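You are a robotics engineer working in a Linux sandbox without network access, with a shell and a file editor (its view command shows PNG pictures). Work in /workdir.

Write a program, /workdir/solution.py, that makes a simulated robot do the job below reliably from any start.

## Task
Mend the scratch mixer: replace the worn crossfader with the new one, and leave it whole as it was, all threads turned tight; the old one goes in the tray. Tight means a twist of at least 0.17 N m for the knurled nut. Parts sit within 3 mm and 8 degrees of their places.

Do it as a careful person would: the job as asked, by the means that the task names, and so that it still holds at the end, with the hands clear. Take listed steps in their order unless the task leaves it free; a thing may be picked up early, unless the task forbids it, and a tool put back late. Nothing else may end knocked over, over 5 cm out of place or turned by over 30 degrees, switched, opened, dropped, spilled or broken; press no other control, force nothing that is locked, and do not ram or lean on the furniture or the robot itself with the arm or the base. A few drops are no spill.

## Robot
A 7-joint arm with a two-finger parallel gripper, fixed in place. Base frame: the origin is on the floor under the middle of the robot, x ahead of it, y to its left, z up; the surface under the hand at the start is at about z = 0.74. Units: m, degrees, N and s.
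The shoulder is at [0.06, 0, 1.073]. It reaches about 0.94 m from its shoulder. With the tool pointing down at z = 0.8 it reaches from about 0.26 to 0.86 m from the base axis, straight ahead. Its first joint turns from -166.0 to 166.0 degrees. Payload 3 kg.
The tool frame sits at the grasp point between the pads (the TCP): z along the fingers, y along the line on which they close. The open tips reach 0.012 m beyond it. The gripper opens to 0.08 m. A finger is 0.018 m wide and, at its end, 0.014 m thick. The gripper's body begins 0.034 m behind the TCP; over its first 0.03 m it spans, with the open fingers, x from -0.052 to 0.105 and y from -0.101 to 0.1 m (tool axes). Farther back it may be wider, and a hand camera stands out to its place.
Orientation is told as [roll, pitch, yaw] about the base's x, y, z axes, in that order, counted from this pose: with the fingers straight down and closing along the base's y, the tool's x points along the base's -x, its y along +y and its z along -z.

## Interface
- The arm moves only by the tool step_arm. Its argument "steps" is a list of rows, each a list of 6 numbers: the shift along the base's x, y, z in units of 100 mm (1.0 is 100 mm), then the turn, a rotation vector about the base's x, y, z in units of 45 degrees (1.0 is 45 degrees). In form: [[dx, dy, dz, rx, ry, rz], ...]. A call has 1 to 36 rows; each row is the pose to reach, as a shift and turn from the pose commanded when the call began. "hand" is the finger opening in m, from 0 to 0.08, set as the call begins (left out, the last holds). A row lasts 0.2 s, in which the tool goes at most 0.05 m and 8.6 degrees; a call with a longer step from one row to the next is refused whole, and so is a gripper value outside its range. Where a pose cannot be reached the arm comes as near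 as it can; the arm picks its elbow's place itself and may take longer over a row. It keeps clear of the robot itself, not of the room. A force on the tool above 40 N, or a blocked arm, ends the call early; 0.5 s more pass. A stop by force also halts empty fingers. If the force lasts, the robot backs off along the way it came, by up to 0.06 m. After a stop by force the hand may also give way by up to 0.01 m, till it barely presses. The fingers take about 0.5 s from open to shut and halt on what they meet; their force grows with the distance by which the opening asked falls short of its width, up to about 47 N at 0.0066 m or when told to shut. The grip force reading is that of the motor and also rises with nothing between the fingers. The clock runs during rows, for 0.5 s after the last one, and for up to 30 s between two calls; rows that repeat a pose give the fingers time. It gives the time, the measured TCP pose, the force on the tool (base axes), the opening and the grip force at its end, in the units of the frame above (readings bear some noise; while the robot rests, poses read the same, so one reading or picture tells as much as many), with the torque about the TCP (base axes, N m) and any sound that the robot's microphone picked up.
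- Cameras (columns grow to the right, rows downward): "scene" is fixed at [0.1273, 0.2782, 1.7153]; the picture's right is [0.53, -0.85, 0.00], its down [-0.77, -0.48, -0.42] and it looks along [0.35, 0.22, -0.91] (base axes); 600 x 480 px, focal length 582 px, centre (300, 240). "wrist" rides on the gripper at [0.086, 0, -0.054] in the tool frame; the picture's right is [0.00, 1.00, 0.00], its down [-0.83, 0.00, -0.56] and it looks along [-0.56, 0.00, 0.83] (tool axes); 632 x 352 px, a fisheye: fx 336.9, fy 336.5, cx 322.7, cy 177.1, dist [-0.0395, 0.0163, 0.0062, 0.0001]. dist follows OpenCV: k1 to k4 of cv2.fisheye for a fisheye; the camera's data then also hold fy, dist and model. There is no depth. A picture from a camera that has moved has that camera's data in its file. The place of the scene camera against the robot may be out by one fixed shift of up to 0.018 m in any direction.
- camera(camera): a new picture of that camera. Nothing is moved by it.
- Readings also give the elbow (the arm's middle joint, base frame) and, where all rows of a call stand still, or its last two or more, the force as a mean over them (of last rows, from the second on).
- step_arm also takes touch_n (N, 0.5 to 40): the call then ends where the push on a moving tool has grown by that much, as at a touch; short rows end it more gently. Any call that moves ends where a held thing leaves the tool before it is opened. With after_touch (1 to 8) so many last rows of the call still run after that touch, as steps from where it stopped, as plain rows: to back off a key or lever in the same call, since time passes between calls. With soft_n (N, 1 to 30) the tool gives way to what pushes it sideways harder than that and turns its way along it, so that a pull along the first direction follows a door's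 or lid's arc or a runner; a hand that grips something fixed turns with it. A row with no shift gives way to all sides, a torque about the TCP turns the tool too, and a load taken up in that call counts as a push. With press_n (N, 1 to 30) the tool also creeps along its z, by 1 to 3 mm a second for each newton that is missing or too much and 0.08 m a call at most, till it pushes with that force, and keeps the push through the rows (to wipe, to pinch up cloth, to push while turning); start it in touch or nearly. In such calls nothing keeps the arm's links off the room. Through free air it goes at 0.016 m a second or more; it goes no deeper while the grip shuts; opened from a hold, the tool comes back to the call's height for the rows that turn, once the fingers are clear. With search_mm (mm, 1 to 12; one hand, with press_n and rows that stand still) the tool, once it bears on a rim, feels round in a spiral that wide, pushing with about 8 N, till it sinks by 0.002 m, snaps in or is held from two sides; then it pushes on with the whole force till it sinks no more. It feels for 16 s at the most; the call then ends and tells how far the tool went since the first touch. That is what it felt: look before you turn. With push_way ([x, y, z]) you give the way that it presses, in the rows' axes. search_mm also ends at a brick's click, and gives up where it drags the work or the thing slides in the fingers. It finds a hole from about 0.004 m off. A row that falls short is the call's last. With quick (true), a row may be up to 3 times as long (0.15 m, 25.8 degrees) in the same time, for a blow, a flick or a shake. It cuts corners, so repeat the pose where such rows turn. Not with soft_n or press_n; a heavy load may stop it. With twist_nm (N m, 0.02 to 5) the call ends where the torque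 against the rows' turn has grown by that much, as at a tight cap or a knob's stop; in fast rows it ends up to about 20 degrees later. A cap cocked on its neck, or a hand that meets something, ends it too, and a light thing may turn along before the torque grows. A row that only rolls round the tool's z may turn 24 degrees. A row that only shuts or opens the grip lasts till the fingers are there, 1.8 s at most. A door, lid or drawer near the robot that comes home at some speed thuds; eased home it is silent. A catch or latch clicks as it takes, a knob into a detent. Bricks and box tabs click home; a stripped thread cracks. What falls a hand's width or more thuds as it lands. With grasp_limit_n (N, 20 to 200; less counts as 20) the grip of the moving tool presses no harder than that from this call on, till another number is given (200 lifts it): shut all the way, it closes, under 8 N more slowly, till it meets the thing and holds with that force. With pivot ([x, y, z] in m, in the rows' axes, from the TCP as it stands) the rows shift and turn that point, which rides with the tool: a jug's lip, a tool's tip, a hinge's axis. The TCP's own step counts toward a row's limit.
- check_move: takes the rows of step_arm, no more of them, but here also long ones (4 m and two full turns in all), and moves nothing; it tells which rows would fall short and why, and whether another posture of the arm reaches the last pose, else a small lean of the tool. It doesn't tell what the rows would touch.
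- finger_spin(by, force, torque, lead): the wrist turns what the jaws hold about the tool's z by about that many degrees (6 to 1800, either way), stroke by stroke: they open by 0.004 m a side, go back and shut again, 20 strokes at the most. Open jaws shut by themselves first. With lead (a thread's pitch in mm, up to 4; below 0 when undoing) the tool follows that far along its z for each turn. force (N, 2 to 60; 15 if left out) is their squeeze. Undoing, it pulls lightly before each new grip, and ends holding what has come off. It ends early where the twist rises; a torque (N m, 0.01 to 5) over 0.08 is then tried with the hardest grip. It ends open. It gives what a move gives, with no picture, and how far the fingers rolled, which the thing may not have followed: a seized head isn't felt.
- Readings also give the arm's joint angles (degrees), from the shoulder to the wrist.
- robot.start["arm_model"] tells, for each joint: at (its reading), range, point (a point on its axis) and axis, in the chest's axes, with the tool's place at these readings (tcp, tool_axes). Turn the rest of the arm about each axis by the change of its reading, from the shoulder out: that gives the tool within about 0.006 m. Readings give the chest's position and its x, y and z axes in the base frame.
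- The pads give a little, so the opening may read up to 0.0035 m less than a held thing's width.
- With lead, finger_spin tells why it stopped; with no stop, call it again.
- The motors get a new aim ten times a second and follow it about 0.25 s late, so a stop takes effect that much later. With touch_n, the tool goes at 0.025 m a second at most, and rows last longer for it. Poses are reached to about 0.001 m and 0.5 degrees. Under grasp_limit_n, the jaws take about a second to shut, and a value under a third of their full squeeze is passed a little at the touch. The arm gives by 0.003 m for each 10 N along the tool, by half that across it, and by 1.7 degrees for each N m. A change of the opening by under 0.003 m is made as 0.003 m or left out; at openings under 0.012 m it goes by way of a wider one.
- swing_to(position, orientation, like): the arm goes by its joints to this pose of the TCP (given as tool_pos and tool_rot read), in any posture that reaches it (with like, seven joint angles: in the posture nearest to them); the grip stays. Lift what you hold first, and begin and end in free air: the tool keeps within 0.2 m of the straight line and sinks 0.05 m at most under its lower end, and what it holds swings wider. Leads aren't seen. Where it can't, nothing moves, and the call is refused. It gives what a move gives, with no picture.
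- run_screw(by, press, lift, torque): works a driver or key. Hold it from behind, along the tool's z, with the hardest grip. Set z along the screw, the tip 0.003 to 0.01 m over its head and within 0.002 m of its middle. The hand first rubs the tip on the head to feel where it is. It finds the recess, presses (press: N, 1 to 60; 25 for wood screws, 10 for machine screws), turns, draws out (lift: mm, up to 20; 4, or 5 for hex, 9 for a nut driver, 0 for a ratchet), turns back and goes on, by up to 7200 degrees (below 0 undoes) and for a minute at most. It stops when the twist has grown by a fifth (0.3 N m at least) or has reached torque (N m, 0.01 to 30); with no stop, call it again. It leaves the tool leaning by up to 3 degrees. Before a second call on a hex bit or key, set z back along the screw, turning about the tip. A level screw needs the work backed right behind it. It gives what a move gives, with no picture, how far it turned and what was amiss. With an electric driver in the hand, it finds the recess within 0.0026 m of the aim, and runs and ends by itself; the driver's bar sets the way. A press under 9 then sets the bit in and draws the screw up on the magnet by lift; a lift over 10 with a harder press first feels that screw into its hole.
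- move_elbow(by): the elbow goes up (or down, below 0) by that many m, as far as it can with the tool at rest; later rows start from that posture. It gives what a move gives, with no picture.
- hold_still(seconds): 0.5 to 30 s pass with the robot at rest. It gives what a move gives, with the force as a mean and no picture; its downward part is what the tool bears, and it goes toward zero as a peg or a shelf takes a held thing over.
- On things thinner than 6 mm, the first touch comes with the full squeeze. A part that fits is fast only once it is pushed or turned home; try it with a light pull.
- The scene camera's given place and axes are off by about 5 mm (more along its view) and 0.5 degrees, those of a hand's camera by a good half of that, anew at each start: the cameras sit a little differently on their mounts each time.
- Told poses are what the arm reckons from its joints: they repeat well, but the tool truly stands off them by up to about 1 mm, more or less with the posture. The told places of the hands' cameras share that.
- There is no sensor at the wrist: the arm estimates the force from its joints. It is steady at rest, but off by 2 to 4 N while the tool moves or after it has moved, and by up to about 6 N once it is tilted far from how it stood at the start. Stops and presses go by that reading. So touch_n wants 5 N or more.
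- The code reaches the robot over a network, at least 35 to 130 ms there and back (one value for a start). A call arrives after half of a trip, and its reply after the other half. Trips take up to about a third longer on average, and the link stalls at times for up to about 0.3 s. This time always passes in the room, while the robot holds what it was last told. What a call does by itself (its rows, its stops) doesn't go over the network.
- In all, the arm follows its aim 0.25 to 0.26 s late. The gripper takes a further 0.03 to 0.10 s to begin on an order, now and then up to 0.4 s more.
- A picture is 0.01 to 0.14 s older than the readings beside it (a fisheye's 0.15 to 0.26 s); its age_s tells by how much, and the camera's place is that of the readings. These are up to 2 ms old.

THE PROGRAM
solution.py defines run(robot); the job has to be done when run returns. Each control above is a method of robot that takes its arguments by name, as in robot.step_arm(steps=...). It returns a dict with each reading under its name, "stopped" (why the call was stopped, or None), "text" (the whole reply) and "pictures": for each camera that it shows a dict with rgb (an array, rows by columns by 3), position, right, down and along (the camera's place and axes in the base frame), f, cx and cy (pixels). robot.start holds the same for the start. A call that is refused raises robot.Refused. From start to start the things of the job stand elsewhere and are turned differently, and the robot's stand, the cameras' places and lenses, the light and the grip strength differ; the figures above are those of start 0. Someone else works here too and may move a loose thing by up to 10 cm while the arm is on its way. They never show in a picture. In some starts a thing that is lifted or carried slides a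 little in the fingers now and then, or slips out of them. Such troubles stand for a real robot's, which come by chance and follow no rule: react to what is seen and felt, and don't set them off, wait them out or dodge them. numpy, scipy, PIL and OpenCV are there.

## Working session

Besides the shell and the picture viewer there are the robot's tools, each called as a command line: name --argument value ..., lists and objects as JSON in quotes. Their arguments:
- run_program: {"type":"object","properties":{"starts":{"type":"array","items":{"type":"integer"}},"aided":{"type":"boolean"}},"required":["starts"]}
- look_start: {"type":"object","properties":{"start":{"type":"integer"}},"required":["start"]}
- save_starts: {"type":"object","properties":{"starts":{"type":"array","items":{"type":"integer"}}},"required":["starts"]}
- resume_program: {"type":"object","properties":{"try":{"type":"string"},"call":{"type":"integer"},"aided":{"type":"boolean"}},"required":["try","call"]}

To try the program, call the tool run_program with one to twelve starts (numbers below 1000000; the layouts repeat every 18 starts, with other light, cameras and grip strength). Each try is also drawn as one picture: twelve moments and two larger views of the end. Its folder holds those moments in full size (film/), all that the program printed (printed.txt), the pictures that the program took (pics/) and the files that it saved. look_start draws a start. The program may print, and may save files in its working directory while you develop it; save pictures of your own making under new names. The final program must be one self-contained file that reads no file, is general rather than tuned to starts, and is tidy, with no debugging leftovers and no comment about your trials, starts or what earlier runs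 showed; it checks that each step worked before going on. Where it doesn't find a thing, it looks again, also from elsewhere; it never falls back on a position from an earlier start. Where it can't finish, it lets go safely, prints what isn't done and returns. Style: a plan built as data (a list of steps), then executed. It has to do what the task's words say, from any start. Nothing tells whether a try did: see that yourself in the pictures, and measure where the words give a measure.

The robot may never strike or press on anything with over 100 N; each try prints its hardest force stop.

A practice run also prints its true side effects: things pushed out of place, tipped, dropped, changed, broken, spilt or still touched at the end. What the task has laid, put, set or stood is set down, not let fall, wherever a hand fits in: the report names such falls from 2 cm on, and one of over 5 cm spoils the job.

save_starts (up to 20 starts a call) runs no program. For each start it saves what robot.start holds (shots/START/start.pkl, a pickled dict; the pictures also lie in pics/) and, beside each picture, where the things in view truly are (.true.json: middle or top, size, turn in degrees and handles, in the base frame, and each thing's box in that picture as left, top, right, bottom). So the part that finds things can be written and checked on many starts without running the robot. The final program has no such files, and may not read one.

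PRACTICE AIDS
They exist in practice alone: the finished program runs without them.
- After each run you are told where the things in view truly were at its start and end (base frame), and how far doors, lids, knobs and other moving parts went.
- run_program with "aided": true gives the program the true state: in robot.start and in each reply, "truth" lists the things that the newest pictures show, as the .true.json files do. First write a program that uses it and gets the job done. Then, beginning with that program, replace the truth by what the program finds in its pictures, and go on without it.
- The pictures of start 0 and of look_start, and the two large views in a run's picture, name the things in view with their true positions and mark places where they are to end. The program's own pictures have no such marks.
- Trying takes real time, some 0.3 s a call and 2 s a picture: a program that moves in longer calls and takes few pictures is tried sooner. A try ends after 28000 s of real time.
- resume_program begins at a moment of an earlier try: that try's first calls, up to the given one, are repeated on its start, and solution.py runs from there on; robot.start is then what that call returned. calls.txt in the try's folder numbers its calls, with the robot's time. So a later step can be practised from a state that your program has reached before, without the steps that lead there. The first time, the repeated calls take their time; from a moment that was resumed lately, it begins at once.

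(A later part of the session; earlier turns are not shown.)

```bash
cd /workdir && cat src/a_head* src/b_shapes* src/c_eye*
```

```text
"""Replace the worn crossfader of a scratch mixer and put the mixer together again.

Things are found by fitting models of them to the pictures. The job is the list PLAN at the
end of the file; every step looks first, checks its own result and is tried again if need be.
Lengths are in metres and angles in degrees, except in the part drawings (millimetres).
A pose is a 4 x 4 matrix in the base frame.
"""
import contextlib
import copy
from collections import namedtuple

import cv2
import numpy as np
from scipy import ndimage
from scipy.spatial.transform import Rotation

TABLE_Z = 0.74
UP = np.array([0.0, 0.0, 1.0])


# ------------------------------------------------------------------ poses

def shift(x=0.0, y=0.0, z=0.0):
    pose = np.eye(4)
    pose[:3, 3] = x, y, z
    return pose


def turn(x=0.0, y=0.0, z=0.0):
    """The pose that turns by this rotation vector."""
    pose = np.eye(4)
    pose[:3, :3] = Rotation.from_rotvec([x, y, z], degrees=True).as_matrix()
    return pose


def inverse(pose):
    return np.linalg.inv(pose)


def apply(pose, points):
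    return np.asarray(points) @ pose[:3, :3].T + pose[:3, 3]


def place_of(pose):
    return pose[..., :3, 3].copy()


def turn_between(first, second):
    """The rotation vector, in base axes, that takes the first pose's axes to the second's."""
    return Rotation.from_matrix(second[:3, :3] @ first[:3, :3].T).as_rotvec(degrees=True)


def angle_between(first, second):
    return np.degrees(np.arccos(np.clip(np.dot(unit(first), unit(second)), -1, 1)))


def nudged(pose, change):
    """The pose shifted and turned about its own origin, both in base axes."""
    result = turn(*change[3:]) @ pose
    result[:3, 3] = pose[:3, 3] + change[:3]
    return result


def unit(vectors):
    vectors = np.asarray(vectors, float)
    return vectors / np.maximum(np.linalg.norm(vectors, axis=-1, keepdims=True), 1e-12)


def bearing(vector):
    return np.degrees(np.arctan2(vector[..., 1], vector[..., 0]))


def heading(angle):
    return np.array([np.cos(np.radians(angle)), np.sin(np.radians(angle)), 0.0])


def wrap(angle, period=360.0):
    return (angle + period / 2) % period - period / 2


def apart(first, second):
    """The level distance between two places."""
    return np.linalg.norm(np.asarray(first)[..., :2] - np.asarray(second)[..., :2], axis=-1)


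def radius_of(place):
    return apart(place, (0, 0))


def raised(pose, by):
    return shift(z=by) @ pose


def at_least(pose, level):
    return raised(pose, max(0.0, level - pose[2, 3]))


def spun(pose, angle):
    """The pose turned about the upright through its own origin."""
    return nudged(pose, [0, 0, 0, 0, 0, angle])


# ------------------------------------------------------------------ part drawings

def circle(diameter, x=0.0, y=0.0, sides=16):
    angles = (np.arange(sides) + 0.5) * 2 * np.pi / sides
    radius = diameter / 2 / np.cos(np.pi / sides)
    return np.stack([x + radius * np.cos(angles), y + radius * np.sin(angles)], 1)


def rectangle(length, width, x=0.0, y=0.0, corner=0.0):
    signs = np.array([[1, 1], [-1, 1], [-1, -1], [1, -1]])
    corners = signs * [length / 2 - corner, width / 2 - corner] + [x, y]
    return np.repeat(corners, 3, 0) + circle(2 * corner, sides=12) if corner else corners


class Shape:
    """Convex solids with a colour each, and points along their edges."""

    SPACING = 3.0

    def __init__(self, **fields):
        self.__dict__.update(fields)

    @classmethod
    def prism(cls, outline, low, high, colour, top=None, contrast=0, traced=True):
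        """A solid between two outlines. Contrast marks print lighter (+1) or darker (-1)."""
        below = np.c_[outline, np.full(len(outline), low)]
        above = np.c_[outline if top is None else top, np.full(len(outline), high)]
        sides = unit(np.cross(np.roll(below, -1, 0) - below, above - below))
        edges = []
        for i, side in enumerate(sides):
            after = (i + 1) % len(sides)
            edges.append((above[i], above[after], side, UP))
            if not contrast:
                edges.append((below[i], below[after], side, -UP))
                edges.append((below[i], above[i], side, sides[i - 1]))
        rows = []
        for start, end, face, other in edges if traced else []:
            length = np.linalg.norm(end - start)
            count = int(np.ceil(length / max(cls.SPACING, length / 24))) if length > 1.0 else 0
            for part in (np.arange(count) + 0.5) / max(count, 1):
                point = (start + part * (end - start)) / 1000
                rows.append([point, (end - start) / length, face, other])
        rows = np.reshape(rows, (-1, 4, 3))
        levels = np.r_[(sides * below).sum(1), high, -low] / 1000
        return cls(normals=np.vstack([sides, UP, -UP]), levels=levels,
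                   counts=np.array([len(levels)]), colours=np.array([colour]),
                   corners=np.vstack([below, above]) / 1000, points=rows[:, 0],
                   directions=rows[:, 1:], contrasts=np.full(len(rows), contrast))

    @classmethod
    def marking(cls, outline, level, contrast):
        return cls.prism(outline, level - 0.05, level + 0.05, "any", contrast=contrast)

    @classmethod
    def join(cls, *shapes):
        return cls(**{name: np.concatenate([vars(shape)[name] for shape in shapes])
                      for name in vars(shapes[0])})

    def at(self, pose):
        normals = self.normals @ pose[:3, :3].T
        moved = dict(normals=normals, levels=self.levels + normals @ pose[:3, 3],
                     corners=apply(pose, self.corners), points=apply(pose, self.points),
                     directions=self.directions @ pose[:3, :3].T)
        return Shape(**{**vars(self), **moved})

    def cast(self, origin, rays):
        """How far each unit ray goes before it hits, and which solid it hits."""
        slope = (rays @ self.normals.T).astype(np.float32)
        slope[slope == 0] = 1e-9
        reach = (self.levels - self.normals @ origin).astype(np.float32) / slope
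        starts = np.cumsum(self.counts) - self.counts
        enter = np.maximum.reduceat(np.where(slope < 0, reach, -np.inf), starts, axis=1)
        leave = np.minimum.reduceat(np.where(slope > 0, reach, np.inf), starts, axis=1)
        hits = np.where((enter < leave) & (enter > 0), enter, np.inf)
        return hits.min(1), hits.argmin(1)

    def solids(self):
        """The corners of each solid: those of its lower outline, then those of its upper."""
        return np.split(self.corners, np.cumsum(2 * (self.counts - 2))[:-1])

    def middle(self):
        return (self.corners.min(0) + self.corners.max(0)) / 2

    def foot(self):
        return self.corners[:, 2].min()


CONTROLS = np.array([(side * x, y, 0) for side in (-1, 1) for x, y in ((40, 106), (64, 159))]) / 1000


def draw_mixer():
    """The origin is on the table, under the middle of the crossfader; y points to the back."""
    solids = [Shape.prism(rectangle(189.6, 219.8, y=76, corner=5), 4, 55, "black"),
              Shape.prism(rectangle(170, 200, y=76), 0, 4, "any", traced=False),
              Shape.marking(rectangle(176, 1.3, y=36), 55, +1)]
    for side in (-1, 1):
        solids += [Shape.prism(circle(4.8, 51 * side, sides=12), 55, 82.4, "any"),
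                   Shape.prism(rectangle(14, 8, 40 * side, 106), 55, 67, "any", traced=False),
                   Shape.prism(circle(14, 64 * side, 159, 8), 55, 71, "any", traced=False),
                   Shape.marking(circle(10.2, 22 * side), 55, +1),
                   Shape.marking(circle(6.1, 22 * side), 55.1, -1)]
    return Shape.join(*solids)


def draw_cover():
    solids = [Shape.prism(rectangle(126, 40), 0, 18, "red"),
              Shape.marking(rectangle(56, 4.9), 18, -1)]
    for side in (-1, 1):
        solids.append(Shape.marking(circle(6, 51 * side), 18, -1))
        solids += [Shape.marking(rectangle(1.1, 8, x, 12.5 * side), 18, +1)
                   for x in (-22.5, 0, 22.5)]
    return Shape.join(*solids)


def draw_nut():
    return Shape.join(Shape.prism(circle(14), 0, 5, "steel"),
                      Shape.prism(circle(24.1, sides=24), 5, 15, "steel"),
                      Shape.marking(circle(5.5), 15, -1))


def draw_cap():
    skirt = rectangle(15, 23.8, corner=1)
    return Shape.join(Shape.prism(skirt, 0, 10, "grey"),
                      Shape.prism(skirt, 10, 17, "grey", top=rectangle(10, 23.8, corner=1)),
                      Shape.marking(rectangle(1.2, 21.6), 17, -1))


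def draw_fader(case, board):
    """The origin is under the middle of the circuit board, between the pins."""
    return Shape.join(Shape.prism(rectangle(73.8, 21.8), 0, 2.4, board),
                      Shape.prism(rectangle(73.8, 22), 2.4, 14, case),
                      Shape.prism(rectangle(8, 3), 14, 30, "steel"),
                      Shape.marking(rectangle(56, 3.8), 14, -1),
                      *[Shape.prism(circle(3.6, x, sides=12), -9.8, 0, "gold") for x in (-22, 22)])


def draw_tray():
    return Shape.prism(rectangle(124, 94, corner=8), 0, 25, "yellow",
                       top=rectangle(130, 100, corner=8))


def draw_fingers(gap):
    """Both fingers in the tool frame, drawn a little large."""
    tip = rectangle(20, 18, y=500 * gap + 8.5)
    root = rectangle(30, 30, y=500 * gap + 33)
    finger = Shape.join(Shape.prism(tip, -16, 12, "any", traced=False),
                        Shape.prism(root, -40, -6, "any", top=tip, traced=False))
    return Shape.join(finger, finger.at(turn(z=180)))


# ------------------------------------------------------------------ seeing

# Log colours are told as lightness, greenness and warmth, counted from those of the table.
TONES = np.array([[1 / 3, 1 / 3, 1 / 3], [-0.5, 1.0, -0.5], [1.0, 0.0, -1.0]], np.float32)
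SOFTNESS = np.array([0.3, 0.04, 0.1], np.float32)
EDGE_WEIGHTS = np.array([1.0, 2.5, 0.8], np.float32)
COLOURS = {
    "table": ((-9.0, -0.055, -0.25), (9.0, 0.075, 0.28)),
    "grey": ((-1.0, -0.22, -0.25), (9.0, -0.05, 0.3)),
    "black": ((-9.0, -0.24, -0.45), (-0.3, -0.04, 0.25)),
    "red": ((-9.0, -1.2, 0.3), (9.0, -0.27, 1.6)),
    "rust": ((-9.0, -0.25, 0.15), (0.2, 0.0, 0.85)),
    "board": ((-9.0, 0.07, -0.9), (9.0, 1.0, 0.3)),
    "gold": ((-9.0, -0.05, 0.35), (9.0, 1.0, 2.5)),
    "yellow": ((-9.0, 0.02, 0.75), (9.0, 0.9, 2.5)),
}
UNSEEN = 0.4


class View:
    """One picture with its camera. The screen is whatever stands in front: fingers, a load."""

    def __init__(self, picture, trim=np.eye(4), screen=None):
        self.told = np.eye(4)
        self.told[:3] = np.column_stack(
            [picture[key] for key in ("right", "down", "along", "position")])
        self.set_trim(trim)
        self.focal = np.array([picture["f"], picture.get("fy", picture["f"])])
        self.centre = np.array([picture["cx"], picture["cy"]])
        self.bend = picture["dist"] if picture.get("model") == "fisheye" else None
        self.screen = screen
        self.rgb = np.asarray(picture["rgb"], np.float32) + 2
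        self.size = np.array(self.rgb.shape[1::-1])
        tones = np.log(cv2.GaussianBlur(self.rgb, (0, 0), 1.2)) @ TONES.T
        some = tones[::4, ::4].reshape(-1, 3)
        greenish = some[(abs(some[:, 1] - 0.16) < 0.08) & (abs(some[:, 2] - 0.15) < 0.35)]
        table = np.median(greenish, 0) if len(greenish) > 200 else [4.3, 0.14, 0.15]
        self.tones = tones - np.float32(table)
        self.matches = {}

    def set_trim(self, trim):
        self.pose = self.told @ trim
        self.eye = place_of(self.pose)

    def behind(self, shape):
        """The same picture, with one more thing in the way."""
        view = copy.copy(self)
        view.screen, view.matches = Shape.join(self.screen, shape), {}
        return view

    def bent(self, angle):
        square = angle * angle
        k1, k2, k3, k4 = self.bend
        return 1 + square * (k1 + square * (k2 + square * (k3 + square * k4)))

    def project(self, points):
        local = (np.asarray(points) - self.eye) @ self.pose[:3, :3]
        if self.bend is None:
            return local[..., :2] / np.maximum(local[..., 2:], 1e-6) * self.focal + self.centre
        radius = np.maximum(np.hypot(local[..., :1], local[..., 1:2]), 1e-12)
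        angle = np.arctan2(radius, local[..., 2:])
        return local[..., :2] * angle * self.bent(angle) / radius * self.focal + self.centre

    def rays(self, pixels):
        flat = (np.asarray(pixels) - self.centre) / self.focal
        depth = np.ones_like(flat[..., :1])
        if self.bend is not None:
            angle = radius = np.maximum(np.hypot(flat[..., :1], flat[..., 1:]), 1e-12)
            for _ in range(4):
                angle = radius / self.bent(angle)
            flat, depth = flat / radius * np.sin(angle), np.cos(angle)
        return unit(np.concatenate([flat, depth], -1)) @ self.pose[:3, :3].T

    def on_level(self, pixels, level):
        rays = self.rays(pixels)
        return self.eye + rays * (level - self.eye[2]) / np.minimum(rays[..., 2:], -1e-3)

    def inside(self, pixels, margin=2):
        return ((pixels >= margin) & (pixels <= self.size - 1 - margin)).all(-1)

    def outline(self, shape):
        """The pixels that a shape covers."""
        mask = np.zeros(self.size[::-1], np.uint8)
        for corners in shape.solids():
            between = [corners + part * (np.roll(corners, step, 0) - corners)
                       for part in (0, 0.25, 0.5, 0.75) for step in (1, len(corners) // 2)]
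            pixels = np.clip(self.project(np.vstack(between)), -2000, 2000)
            cv2.fillConvexPoly(mask, cv2.convexHull(np.int32(pixels.round())), 1)
        return mask > 0

    def hidden(self):
        if "hidden" not in self.matches:
            clear = np.zeros(self.size[::-1], bool)
            self.matches["hidden"] = clear if self.screen is None else self.outline(self.screen)
        return self.matches["hidden"]

    def match(self, colour):
        """For each pixel, from 0 to 1, how well it has this colour."""
        if colour not in self.matches:
            low, high = np.float32(COLOURS[colour])
            depth = np.minimum(self.tones - low, high - self.tones) / SOFTNESS
            agreement = np.clip(depth + 0.5, 0, 1)
            self.matches[colour] = agreement[..., 0] * agreement[..., 1] * agreement[..., 2]
            self.matches[colour][self.hidden()] = UNSEEN
        return self.matches[colour]

    def sample(self, image, pixels, outside=UNSEEN):
        """The image's values at a two-dimensional array of pixels."""
        return cv2.remap(image, np.float32(pixels), None, cv2.INTER_LINEAR,
                         borderMode=cv2.BORDER_CONSTANT, borderValue=outside)


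def pixel_grid(corner, counts, stride):
    columns, rows = np.meshgrid(np.arange(counts[0]), np.arange(counts[1]))
    return corner + stride * np.stack([columns, rows], -1)


def colour_search(view, shape, pose, ground, reach):
    """Slide a shape by up to reach to where the colours fit best; gives the score and pose."""
    placed = shape.at(pose)
    middle = placed.middle()
    pixels = view.project(placed.corners)
    low, high = pixels.min(0), pixels.max(0)
    stride = max(1.0, np.sqrt(np.prod(high - low)) / 26)
    corner, counts = low - 3 * stride, np.int32((high - low) / stride) + 8
    rays = view.rays(pixel_grid(corner, counts, stride)).reshape(-1, 3)
    distance, solid = placed.cast(view.eye, rays)
    covered = np.isfinite(distance).reshape(counts[::-1])
    # Steel looks grey only where it faces up; its sides mirror what is around.
    tops = np.array([corners[:, 2].max() for corners in placed.solids()])[solid]
    on_top = view.eye[2] + np.minimum(distance, 9) * rays[:, 2] > tops - 0.002
    colours = placed.colours[solid]
    colours = np.where(colours == "steel", np.where(on_top, "grey", "any"), colours)
    colours = np.where(covered, colours.reshape(covered.shape), "any")
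    around = ndimage.binary_dilation(covered, iterations=3) & ~covered
    slack = int(reach * view.focal[0] / np.linalg.norm(middle - view.eye) / stride)
    window = pixel_grid(corner - slack * stride, counts + 2 * slack, stride)

    def agreement(colour, mask):
        seen = view.sample(view.match(colour), window)
        return cv2.matchTemplate(seen, np.float32(mask), cv2.TM_CCORR) / mask.sum()

    masks = {colour: colours == colour for colour in set(colours.flat) - {"any"}}
    if not masks:
        return 0.0, pose
    weights = {colour: np.sqrt(mask.sum()) for colour, mask in masks.items()}
    within = sum(weights[colour] * agreement(colour, mask) for colour, mask in masks.items())
    scores = within / sum(weights.values()) * (0.2 + 0.8 * agreement(ground, around))
    row, column = np.unravel_index(scores.argmax(), scores.shape)
    pixel = view.project(middle) + stride * (np.array([column, row]) - slack)
    return max(float(scores.max()), 0.0), shift(*(view.on_level(pixel, middle[2]) - middle)) @ pose


def likely_places(view, colour, ground, size, level, near, reach, allowed):
    """Places around near where a patch of this colour and size lies on the ground colour."""
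    cell = size / 8
    steps = np.arange(-reach - size, reach + size, cell)
    points = np.stack(np.broadcast_arrays(near[0] + steps[:, None], near[1] + steps, level), -1)
    pixels = view.project(points)
    patch = ndimage.gaussian_filter(view.sample(view.match(colour), pixels, 0.0), 1.5)
    plain = view.sample(view.match(ground), pixels)
    wide, narrow = (width ** 2 * ndimage.uniform_filter(plain, width) for width in (17, 11))
    scores = np.sqrt(abs(patch)) * ((wide - narrow) / (17 ** 2 - 11 ** 2)) ** 2
    scores *= (patch > 0.08) & (apart(points, near) < reach) & allowed(points)
    scores[view.sample(np.float32(view.hidden()), pixels, 1.0) > 0] = 0
    peaks = (scores == ndimage.maximum_filter(scores, 7)) & (scores > 0.02)
    return points[peaks][np.argsort(-scores[peaks])[:5]]


def edge_profiles(view, placed, width):
    """The visible edge points, their normals in the picture, and the edge strength across."""
    offsets = placed.points - view.eye
    rays, distance = unit(offsets), np.linalg.norm(offsets, axis=1)
    tangents, faces, others = placed.directions.transpose(1, 0, 2)
    front, other_front = (rays * faces).sum(1) < 0, (rays * others).sum(1) < 0
    rounded = (faces * others).sum(1) > 0.85
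    pixels = view.project(placed.points)
    along = view.project(placed.points + 0.001 * tangents) - pixels
    chosen = np.flatnonzero(np.where(rounded, front != other_front, front | other_front)
                            & view.inside(pixels, 5)
                            & (np.linalg.norm(np.cross(rays, tangents), axis=1) > 0.25))
    blockers = placed if view.screen is None else Shape.join(placed, view.screen)
    chosen = chosen[blockers.cast(view.eye, rays[chosen])[0] > distance[chosen] - 0.0005]
    pixels, along = pixels[chosen], unit(along[chosen])
    normals = along[:, ::-1] * [1, -1]
    outward = view.project(placed.points[chosen] + 0.001 * faces[chosen]) - pixels
    normals *= np.where((normals * outward).sum(1, keepdims=True) < 0, -1, 1)
    steps = np.arange(-width - 1, width + 1.01, 0.5)
    if not len(chosen):
        return chosen, normals, steps[2:-2], np.zeros((0, len(steps) - 4))
    grid = pixels[:, None] + steps[:, None] * normals[:, None]
    strips = sum(cv2.remap(view.rgb, np.float32(grid + side * along[:, None]), None,
                           cv2.INTER_CUBIC, borderMode=cv2.BORDER_REPLICATE)
                 for side in (-2, -1, 0, 1, 2)) / 5
    slopes = (strips[:, 4:] + strips[:, 3:-1] - strips[:, 1:-3] - strips[:, :-4]) / 2
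    slopes = slopes / (strips.mean(1, keepdims=True) + 15) @ TONES.T * EDGE_WEIGHTS
    contrasts = placed.contrasts[chosen, None]
    strength = np.where(contrasts == 0, np.linalg.norm(slopes, axis=2),
                        np.maximum(-contrasts * slopes[..., 0], 0))
    return chosen, normals, steps[2:-2], strength


def edge_peaks(steps, strength):
    """Where each profile has an edge, and how much each edge counts (0 to 1)."""
    before, here, after = strength[:, :-2], strength[:, 1:-1], strength[:, 2:]
    is_peak = (here >= before) & (here > after)
    places = steps[1:-1] + 0.25 * (before - after) / np.minimum(before - 2 * here + after, -1e-9)
    floor = np.maximum(0.07, 2.0 * np.percentile(strength, 25, axis=1, keepdims=True))
    return np.where(is_peak, places, 0), is_peak * here ** 3 / (here ** 3 + floor ** 3)


def edge_fit(views, shape, pose, freedom, spreads=(6, 4, 2, 1, 0.7), axes=np.eye(3), trim=None):
    """Pull a shape onto the edges in the views, and with them the camera's trim if given.

    Freedom tells how far the pose may be off along and about the axes. Gives the
    pose, the share of the visible edges that the pictures bear out, and the trim.
    """
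    leeway = np.r_[freedom, [0.003] * 3 + [0.25] * 3 if trim is not None else np.zeros(6)]
    free = np.flatnonzero(leeway)
    state, support = np.zeros(12), 0.0

    def unpack(values):
        moved = nudged(pose, np.r_[axes @ values[:3], axes @ values[3:6]])
        return moved, None if trim is None else nudged(trim, values[6:])

    def seen_at(view, points, values):
        moved, trimmed = unpack(values)
        if trim is not None:
            view.set_trim(trimmed)
        return view.project(apply(moved, points))

    for spread in spreads:
        slopes, places, weights = [], [], []
        for view in views:
            seen_at(view, shape.points[:1], state)
            placed = shape.at(unpack(state)[0])
            chosen, normals, steps, strength = edge_profiles(view, placed, 4 + 2 * int(spread))
            trials = [seen_at(view, shape.points[chosen], state + 0.01 * leeway * np.eye(12)[i])
                      for i in free]
            base = seen_at(view, shape.points[chosen], state)
            slopes.append(100 * ((np.array(trials) - base) * normals).sum(2).T)
            peak_places, peak_weights = edge_peaks(steps, strength)
            places.append(peak_places)
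            weights.append(peak_weights)
        slopes, places, weights = np.vstack(slopes), np.vstack(places), np.vstack(weights)
        if len(slopes) < 12:
            return pose, 0.0, trim
        step = np.zeros(len(free))
        for _ in range(8):
            pull = weights * np.exp(-0.5 * ((places - (slopes @ step)[:, None]) / spread) ** 2)
            pull /= (pull.sum(1, keepdims=True) + 0.15) * (2 * spread) ** 2
            step = np.linalg.solve(slopes.T * pull.sum(1) @ slopes + np.eye(len(free)),
                                   slopes.T @ (pull * places).sum(1) - state[free] / leeway[free])
        state[free] += step * leeway[free]
        misses = places - (slopes @ step)[:, None]
        support = float((weights * np.exp(-0.5 * (misses / 1.2) ** 2)).max(1).mean())
    fitted, trimmed = unpack(state)
    return fitted, support, trimmed


FLAT, ASKEW = (0.01, 0.01, 0, 0, 0, 5), (0.01, 0.01, 0.006, 8, 8, 5)


def score_of(found):
    return found[0]


def support_of(fit):
    return fit[1]


def recognise(view, shape, guesses, ground, reach, freedom=FLAT):
    """The best pose within reach of the guesses, with a score from 0 to 1."""
    guesses = [pose for pose in guesses
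               if view.inside(view.project(apply(pose, shape.middle())), -20)]
    rough = sorted((colour_search(view, shape, pose, ground, reach) for pose in guesses),
                   key=score_of, reverse=True)
    best = (0.0, None)
    for score, pose in rough[:4]:
        if score > max(0.15, 0.7 * rough[0][0]):
            pose = max((colour_search(view, shape, spun(pose, angle), ground, reach / 4)
                        for angle in (0, -4, 4, -8, 8)), key=score_of)[1]
            pose, support, _ = edge_fit([view], shape, pose, freedom)
            score = support * colour_search(view, shape, pose, ground, 0)[0] ** 0.5
            best = max(best, (score, pose), key=score_of)
    return best


def propped(view, shape, pose, ground):
    """The score and pose of a thing that seems to be at this pose but lies on something else."""
    sight = view.eye - apply(pose, shape.middle())
    found = [recognise(view, shape, [shift(*height * sight / sight[2]) @ pose @ turn(*tilt)],
                       ground, 0.015, ASKEW)
             for height in (0.005, 0.015)
             for tilt in ((0, 0), (15, 0), (-15, 0), (0, 10), (0, -10))]
    return max(found, key=score_of)


def resting_poses(shape, rests, place, level):
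    """Poses of a shape over a place; a rest is a tilt and the turns in which it looks unlike."""
    poses = []
    for tilt, yaws, *_ in rests:
        for yaw in yaws:
            placed = shape.at(turn(z=yaw) @ tilt)
            x, y = np.asarray(place)[:2] - placed.middle()[:2]
            poses.append(shift(x, y, level - placed.foot()) @ turn(z=yaw) @ tilt)
    return poses


def hunt(view, shape, rests, colour, ground, level, near, reach, allowed=lambda places: True):
    """Look for a thing that rests in any way within reach of near; gives (score, pose) pairs."""
    extent = np.sort(np.ptp(shape.corners, axis=0))
    size = (extent[2] + extent[1]) / 2
    middle, found = level + extent[0] / 2, []
    for place in likely_places(view, colour, ground, size, middle, near, reach, allowed):
        guesses = [resting_poses(shape, [rest], place, level) for rest in rests]
        found.append(max((recognise(view, shape, poses, ground, size / 2) for poses in guesses),
                         key=score_of))
    return [(score, pose) for score, pose in found if pose is not None]
```

```bash
cd /workdir && cat src/d_* src/e_* src/f_*
```

```text
# ------------------------------------------------------------------ room on the table

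BUMP = 4.0  # the cost of a pose in which the hand would meet something


def underside(opening):
    """Points on the lower side of the fingers, the palm and the camera, in the tool frame."""
    points = [(x, side * (500 * opening + out + thick), z)
              for side in (-1, 1) for x in (-9, 0, 9) for thick in (0, 7, 14)
              for out, z in ((0, 12), (8, -8), (18, -24))]
    points += [(x, y, z) for y in np.linspace(-101, 101, 15)
               for x, z in ((-51, -44), (-34, -38), (-17, -34), (0, -34), (17, -34), (34, -38))]
    points += [(x, y, z) for y in np.linspace(-45, 45, 7)
               for x, z in ((50, -39), (66, -39), (82, -39), (94, -48), (105, -58))]
    return np.array(points) / 1000


WRIST = np.array([0.0, 0.0, -0.207])
UNDER_WRIST = np.vstack([np.c_[circle(width, sides=sides), np.full(sides, -0.085)]
                         for width, sides in ((0.08, 6), (0.16, 12), (0.24, 18))])


def carried(poses, points):
    """For each pose, where these points of its frame are."""
    return points @ poses[:, :3, :3].transpose(0, 2, 1) + poses[:, None, :3, 3]


def hand_points(tools, opening):
    """For each tool pose, the low points of the hand and the wrist."""
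    return np.concatenate([carried(tools, underside(opening)),
                           carried(tools, WRIST[None]) + UNDER_WRIST], axis=1)


class Bench:
    """The heights of what stands on the table, carved out of pictures from several sides."""

    CELL = 0.005
    SPAN = 0.75
    LEVELS = (0.0, 0.015, 0.03, 0.045, 0.06, 0.09, 0.13, 0.3)

    def __init__(self, views, centre):
        self.corner = np.asarray(centre)[:2] - self.SPAN
        count = int(2 * self.SPAN / self.CELL)
        places = self.corner + self.CELL * np.moveaxis(np.indices((count, count)), 0, -1)
        open_air = []
        for level in self.LEVELS[:-1]:
            points = np.dstack([places, np.full((count, count), TABLE_Z + level)])
            fringe = np.ones((1, 1) if level else (7, 7))
            seen = [view.sample(cv2.erode(view.match("table"), fringe), view.project(points), 0.0)
                    for view in views]
            open_air.append(np.max(seen, 0) > 0.7)
        self.heights = np.array(self.LEVELS)[np.argmax(open_air + [np.ones_like(open_air[0])], 0)]
        for index in (1, 2):
            filled = ndimage.binary_opening(~open_air[index], iterations=2)
            self.heights = np.maximum(self.heights, filled * self.LEVELS[index])
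        patches, _ = ndimage.label(ndimage.binary_opening(open_air[0], iterations=2))
        top = places[patches == 1 + np.bincount(patches[patches > 0] - 1, minlength=1).argmax()]
        self.table = self.patch(top)
        self.heights[self.patch(np.vstack([top, circle(0.3)])) & ~self.table] = 0

    def cells(self, points):
        cells = np.round((np.asarray(points)[..., :2] - self.corner) / self.CELL)
        return np.int32(np.clip(cells, 0, len(self.heights) - 1))

    def patch(self, points):
        """The cells within the convex outline of the points."""
        mask = np.zeros(self.heights.shape, np.uint8)
        if len(points):
            cv2.fillConvexPoly(mask, cv2.convexHull(self.cells(points)[:, ::-1].copy()), 1)
        return mask > 0

    def places(self):
        """A grid of places on the table, and how far each is from its edge."""
        cells = np.argwhere(self.table[::4, ::4]) * 4
        margins = self.CELL * ndimage.distance_transform_edt(self.table)
        return self.corner + self.CELL * cells, margins[tuple(cells.T)]

    def block(self, points):
        self.heights = np.maximum(self.heights, 0.03 * self.patch(points))

    def forget(self, shape):
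        """Take a thing out of the map, to be put in from its drawing wherever it is."""
        self.heights[ndimage.binary_dilation(self.patch(shape.corners), iterations=3)] = 0

    def with_things(self, shapes):
        heights = self.heights.copy()
        for shape in shapes:
            for corners in shape.solids():
                heights = np.maximum(heights, self.patch(corners) * (corners[:, 2].max() - TABLE_Z))
        return heights

    def crowding(self, heights, points):
        """For each row of points, how much they are in or close to something."""
        rows, columns = np.moveaxis(self.cells(points), -1, 0)

        def depths(margin):
            near = ndimage.maximum_filter(heights, 2 * margin + 1)[rows, columns]
            return np.clip(TABLE_Z + near + 0.004 - points[..., 2], 0, 0.015) * (near > 0)

        inland = ndimage.binary_erosion(self.table, iterations=4)[rows, columns]
        return BUMP * (inland & (depths(1) > 0.004)).any(-1) + sum(
            weight * depths(margin).sum(-1) for margin, weight in ((0, 30), (2, 5), (5, 1)))


# ------------------------------------------------------------------ moving

DOWN = turn(y=180)
MIDDLE_YAW = 45  # the middle of the last joint's range, counted from the outward direction
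TWISTED = 70  # how far the upper arm may wind before the arm's posture is set anew
CRUISE_Z, SWING_Z = TABLE_Z + 0.125, TABLE_Z + 0.3
TOUCH = 7


class Setback(Exception):
    """Something did not work out; the step may work when it is begun afresh."""


def tool_at(place, yaw, lean=0.0):
    """A tool pose. A lean above 0 turns the camera upward, one below 0 toward the table."""
    return shift(*place) @ turn(z=yaw) @ DOWN @ turn(y=lean)


def wind_of(tool):
    """How far the last joint is from the middle of its range."""
    return wrap(bearing(tool[..., :3, 1]) - 90 - bearing(place_of(tool)) - MIDDLE_YAW)


def yaw_of(tool):
    """The tool's yaw as the last joint reaches it, not wrapped."""
    return bearing(place_of(tool)) + MIDDLE_YAW + wind_of(tool)


def path(start, goal, step, swing):
    """Poses from start to goal, about step and swing apart, bending round the robot's base."""
    first, change = yaw_of(start), yaw_of(goal) - yaw_of(start)
    tilted = turn(z=-first) @ start
    tilt = turn_between(tilted, turn(z=-first - change) @ goal)
    way = place_of(goal) - place_of(start)
    count = max(np.linalg.norm(way) / step, (abs(change) + np.linalg.norm(tilt)) / swing)
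    nearest, poses = min(0.38, radius_of(place_of(start)), radius_of(place_of(goal))), []
    for part in np.linspace(0, 1, int(count) + 2)[1:]:
        pose = turn(z=first + part * change) @ turn(*(part * tilt)) @ tilted
        pose[:3, 3] = place_of(start) + part * way
        pose[:2, 3] *= max(1.0, nearest / radius_of(place_of(pose)))
        poses.append(pose)
    return poses


def rows_for(start, poses):
    rows, before = [], np.zeros(3)
    for pose in poses:
        rotation = turn_between(start, pose)
        if np.linalg.norm(rotation - before) > 180:
            rotation -= 360 * unit(rotation)
        rows.append(np.r_[10 * (place_of(pose) - place_of(start)), rotation / 45].tolist())
        before = rotation
    return rows


class Arm:
    """The robot's controls in terms of tool poses.

    The aim is the pose last commanded; shunned are poses that have proved useless.
    """

    def __init__(self, robot):
        self.robot = robot
        self.shoulder = np.add(robot.start["chest position"], robot.start["arm_model"]["point"][1])
        self.load, self.shunned = None, []
        self.note(robot.start)

    def note(self, reply, aim=None):
        """Take in the readings, and notice if the load has gone."""
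        roll, pitch, yaw = reply["tool_rot"]
        self.pose = shift(*reply["tool_pos"]) @ turn(z=yaw) @ turn(y=pitch) @ turn(x=roll) @ DOWN
        self.gap, self.text = reply["finger_gap"], reply["text"]
        self.reading = reply
        arrived = not reply["stopped"] and "out of reach" not in self.text
        self.aim = aim if arrived and aim is not None else self.pose
        if self.load and self.gap < self.load.grip.width - 0.004:
            raise Setback(f"the {self.unload().name} slipped out of the fingers")
        return arrived

    def unload(self):
        part, self.load = self.load, None
        part.pose = self.pose @ part.hold
        return part

    def follow(self, poses, **options):
        """Go through the poses; tells whether nothing cut the move short."""
        for first in range(0, len(poses), 36):
            batch = poses[first:first + 36]
            reply = self.robot.step_arm(steps=rows_for(self.aim, batch), **options)
            if not self.note(reply, batch[-1]):
                return False
        return True

    def route(self, goal, step, swing):
        """The way to a pose over everything low, with a halt at each corner."""
        stops = [self.aim, at_least(self.aim, CRUISE_Z), at_least(goal, CRUISE_Z), goal]
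        if apart(place_of(self.aim), place_of(goal)) < 0.015 \
                and np.linalg.norm(turn_between(self.aim, goal)) < 15:
            stops = [self.aim, goal]
        poses = []
        for start, end in zip(stops, stops[1:]):
            if not np.allclose(start, end):
                poses += path(start, end, step, swing) + [end]
        return poses or [goal]

    def strain(self, tools):
        """For each tool pose, a cost for being near the joints' ends or like a shunned pose."""
        places, wrists = place_of(tools), carried(tools, WRIST[None])[:, 0]
        outward = (tools[:, :2, 2] * unit(places[:, :2])).sum(1)
        bend = 80 * (radius_of(wrists) - 0.31) - np.degrees(np.arcsin(outward))
        wind = abs(wind_of(tools))
        excesses = [40 * (np.linalg.norm(wrists - self.shoulder, axis=1) - 0.77),
                    12 * (0.45 - radius_of(wrists)), -bend / 12, (wind - 135) / 30]
        shunned = sum((apart(places, place_of(pose)) < 0.03)
                      & ((tools[:, :3, :3] * pose[:3, :3]).sum((1, 2)) > 2.8)
                      for pose in self.shunned)
        return np.maximum(excesses, 0).sum(0) + 0.5 * outward ** 2 + wind / 2000 + 2 * shunned

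    def can_reach(self, goal):
        rows = rows_for(self.aim, self.route(goal, 0.15, 40))
        return "fall short" not in self.robot.check_move(steps=rows)["text"]

    def elbow_is_out(self):
        wrist, elbow = apply(self.pose, WRIST) - self.shoulder, self.reading["elbow"] - self.shoulder
        return abs(elbow @ heading(bearing(wrist) + 90)) > 0.12

    def twisted(self):
        """Near the upright the upper arm can wind itself round, till a joint is at its end."""
        first, _, third, *_ = self.reading["joint angles"]
        return max(abs(first - bearing(place_of(self.pose))), abs(third)) > TWISTED

    def untwist(self):
        """Swing the arm into its plain posture, well above the table."""
        ahead = bearing(place_of(self.pose))
        self.rise(max(SWING_Z - self.aim[2, 3], 0.005))
        self.follow(path(self.aim, tool_at(0.6 * heading(ahead) + SWING_Z * UP, ahead + MIDDLE_YAW),
                         0.03, 8))
        if self.pose[2, 3] > SWING_Z - 0.05:
            with contextlib.suppress(self.robot.Refused):
                self.note(self.robot.swing_to(
                    position=self.reading["tool_pos"], orientation=self.reading["tool_rot"],
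                    like=[ahead, 10, 0, 115, 0, 55, -MIDDLE_YAW]))

    def head_for(self, goal, **options):
        step, swing = (0.03, 12) if self.load else (0.055, 18)
        arrived = self.follow(self.route(goal, step, swing), quick=True, **options)
        if self.reading["stopped"]:
            self.shunned.append(goal)
            raise Setback("the arm was stopped on its way")
        return arrived

    def travel(self, goal, **options):
        """Go to a pose in free air, and end there with the elbow up."""
        arrived = self.head_for(goal, **options)
        if self.elbow_is_out():
            self.note(self.robot.move_elbow(by=0.3))
            arrived = self.head_for(goal)
        if self.twisted() and (not arrived or angle_between(goal[:3, 2], -UP) < 10):
            self.untwist()
            arrived = self.head_for(goal)
        if not arrived:
            self.shunned.append(goal)
            raise Setback("the arm did not get where it was sent")
        error = np.r_[place_of(self.pose) - place_of(goal), turn_between(goal, self.pose)]
        self.aim = nudged(goal, error / 2)

    def feel(self, goal, touch=TOUCH):
        """Go straight and slowly to a pose; tells whether something was met on the way."""
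        start = self.aim
        if self.follow(path(start, goal, 0.003, 5), touch_n=touch):
            return False
        if "out of reach" in self.text:
            self.shunned.append(goal)
        elif "on the row's line" in self.text:
            way = unit(place_of(goal) - place_of(start))
            self.aim = shift(*way * (way @ (place_of(self.pose) - place_of(start)))) @ start
        return True

    def rise(self, by):
        goal = raised(self.aim, by)
        return self.follow(path(self.aim, goal, 0.015, 5) + [goal])

    def press(self, force, **options):
        rows = rows_for(self.aim, [self.aim] * 5)
        self.note(self.robot.step_arm(steps=rows, press_n=force, push_way=[0, 0, -1], **options))

    def fingers(self, opening, force=200):
        self.follow([self.aim], hand=opening, grasp_limit_n=force)

    def roll(self, wind, opening, rise=0.0):
        """Set the fingers, then roll the tool to a wind."""
        goal = raised(spun(self.aim, wind - wind_of(self.aim)), rise)
        poses = [self.aim] + path(self.aim, goal, 0.01, 23.5)
        self.follow(poses, hand=opening, grasp_limit_n=200, quick=True)

    def takes_twist(self, torque):
        """Turn what is between the fingers slowly clockwise; tells whether it resists so much."""
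        self.fingers(0)
        return not self.follow(path(self.aim, spun(self.aim, -45), 0.01, 3), twist_nm=torque)

    def picture(self, camera):
        return self.robot.camera(camera=camera)["pictures"][camera]


# ------------------------------------------------------------------ the things of the job

UPRIGHT, LEANING, ON_SIDE, ON_TOP = np.eye(4), turn(x=47), turn(x=90), turn(x=180)
ON_BROAD_SIDE = ON_SIDE @ turn(z=90)
HALF_TURN, FULL_TURN = range(0, 180, 20), range(0, 360, 20)
MIXER_TOP, COVER_TOP, TRAY_FLOOR, NUT_HEIGHT = 0.055, 0.073, 0.004, 0.015

# A grip: the tool's pose in the part's frame, the part's width, the opening before, the force,
# and the tilt in which the part is put down with it.
Grip = namedtuple("Grip", "frame width opening force down")
# A rest: a tilt, the turns in which it looks unlike, the grips from above that move the part,
# and the leaning grip that tips it toward standing upright.
Rest = namedtuple("Rest", "tilt yaws grips tipping")
# A fit: the part's pose on the mixer, how far above that it first meets it, and its push.
Fit = namedtuple("Fit", "seat entry push")


def grip_on(down, y, z, yaw, width, lean=0, force=40):
    """A grip, given in millimetres from the origin of the part as it is put down."""
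    frame = inverse(down) @ tool_at((0, y / 1000, z / 1000), yaw, lean)
    return Grip(frame, width / 1000, min(width / 1000 + 0.021, 0.08), force, down)


def both_ways(down, y, z, yaw, width):
    return [grip_on(down, y, z, yaw + half, width) for half in (0, 180)]


def fader_rests():
    tipping = grip_on(UPRIGHT, 6, 11, -90, 73.5, lean=-38)
    across = [grip._replace(opening=0.04) for grip in both_ways(ON_SIDE, -7, 15, 0, 13.5)]
    return [Rest(UPRIGHT, HALF_TURN, [grip_on(UPRIGHT, 0, 14, 180, 21.5, force=45)], None),
            Rest(LEANING, FULL_TURN, both_ways(LEANING, -5, 9, 90, 73.5), tipping),
            Rest(ON_SIDE, FULL_TURN, across + both_ways(ON_SIDE, -7, 8, 90, 73.5), tipping)]


def nut_rests():
    return [Rest(UPRIGHT, [0], [grip_on(UPRIGHT, 0, 16, 180, 24)], None),
            Rest(LEANING, FULL_TURN, both_ways(LEANING, -7, 11, 90, 24),
                 grip_on(UPRIGHT, 0, 16, -90, 24, lean=-15)),
            Rest(ON_SIDE, FULL_TURN, both_ways(ON_SIDE, -10, 3, 90, 24),
                 grip_on(UPRIGHT, 6.5, 17.5, -90, 24, lean=-34)),
            Rest(ON_TOP, [0], both_ways(ON_TOP, 0, 0, 90, 24),
                 grip_on(ON_SIDE, 3.5, 5.5, -90, 24, lean=-34))]


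def cap_rests():
    return [Rest(UPRIGHT, HALF_TURN, [grip_on(UPRIGHT, 0, 14, 90, 14.7, force=35)], None),
            Rest(ON_SIDE, FULL_TURN, both_ways(ON_SIDE, -6, 5, 90, 14.7),
                 grip_on(UPRIGHT, 6.5, 17.5, -90, 14.7, lean=-34)),
            Rest(ON_BROAD_SIDE, FULL_TURN, both_ways(ON_BROAD_SIDE, -8, 7, 90, 23.5),
                 grip_on(turn(z=90), 11, 17.5, -90, 23.5, lean=-34))]


class Part:
    """A thing, the ways in which it can rest (upright first), and what is known of it.

    It is seated on the mixer, or held (hold is its pose in the tool frame), or loose at pose.
    A close look has to score more than sure to count as a sight of it.
    """

    def __init__(self, name, shape, colour, rests, fit=None, seated=True, sure=0.53):
        self.name, self.shape, self.colour, self.rests = name, shape, colour, rests
        self.fit, self.seated, self.sure = fit, seated, sure
        self.top_grip = rests[0].grips[0] if fit else None
        self.pose = self.hold = self.grip = None

    def placed(self):
        return self.shape.at(self.pose)

    def is_nut(self):
        return self.name.endswith("nut")

    def rest_like(self, pose):
        return max(self.rests, key=lambda rest: rest.tilt[2, :3] @ pose[2, :3])

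    def upright(self):
        return self.pose[2, 2] > 0.9

    def held_well(self):
        """Tells whether it sits in the fingers as it has to for going onto the mixer."""
        slide = self.hold @ self.top_grip.frame
        return (self.grip is self.top_grip and np.linalg.norm(place_of(slide)) < 0.006
                and angle_between(slide[:3, 2], UP) < 8)


def make_parts():
    fader_fit = Fit(shift(z=MIXER_TOP), 0.010, 26)
    parts = [
        Part("cap", draw_cap(), "grey", cap_rests(), Fit(shift(z=0.075), 0.010, 15)),
        Part("cover", draw_cover(), "red",
             [Rest(UPRIGHT, HALF_TURN, [grip_on(UPRIGHT, 0, 15, 180, 39.5)], None)],
             Fit(shift(z=MIXER_TOP), 0.028, 8)),
        Part("worn fader", draw_fader("rust", "any"), "rust", fader_rests(), fader_fit, sure=0.42),
        Part("new fader", draw_fader("steel", "board"), "grey", fader_rests(), fader_fit, False),
        Part("tray", draw_tray(), "yellow", [Rest(UPRIGHT, HALF_TURN, [], None)], None, False, 0.35),
    ]
    parts += [Part(f"{side} nut", draw_nut(), "grey", nut_rests(),
                   Fit(shift(x, 0, COVER_TOP), 0.010, 6))
              for side, x in (("left", -0.051), ("right", 0.051))]
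    return {part.name: part for part in parts}
```

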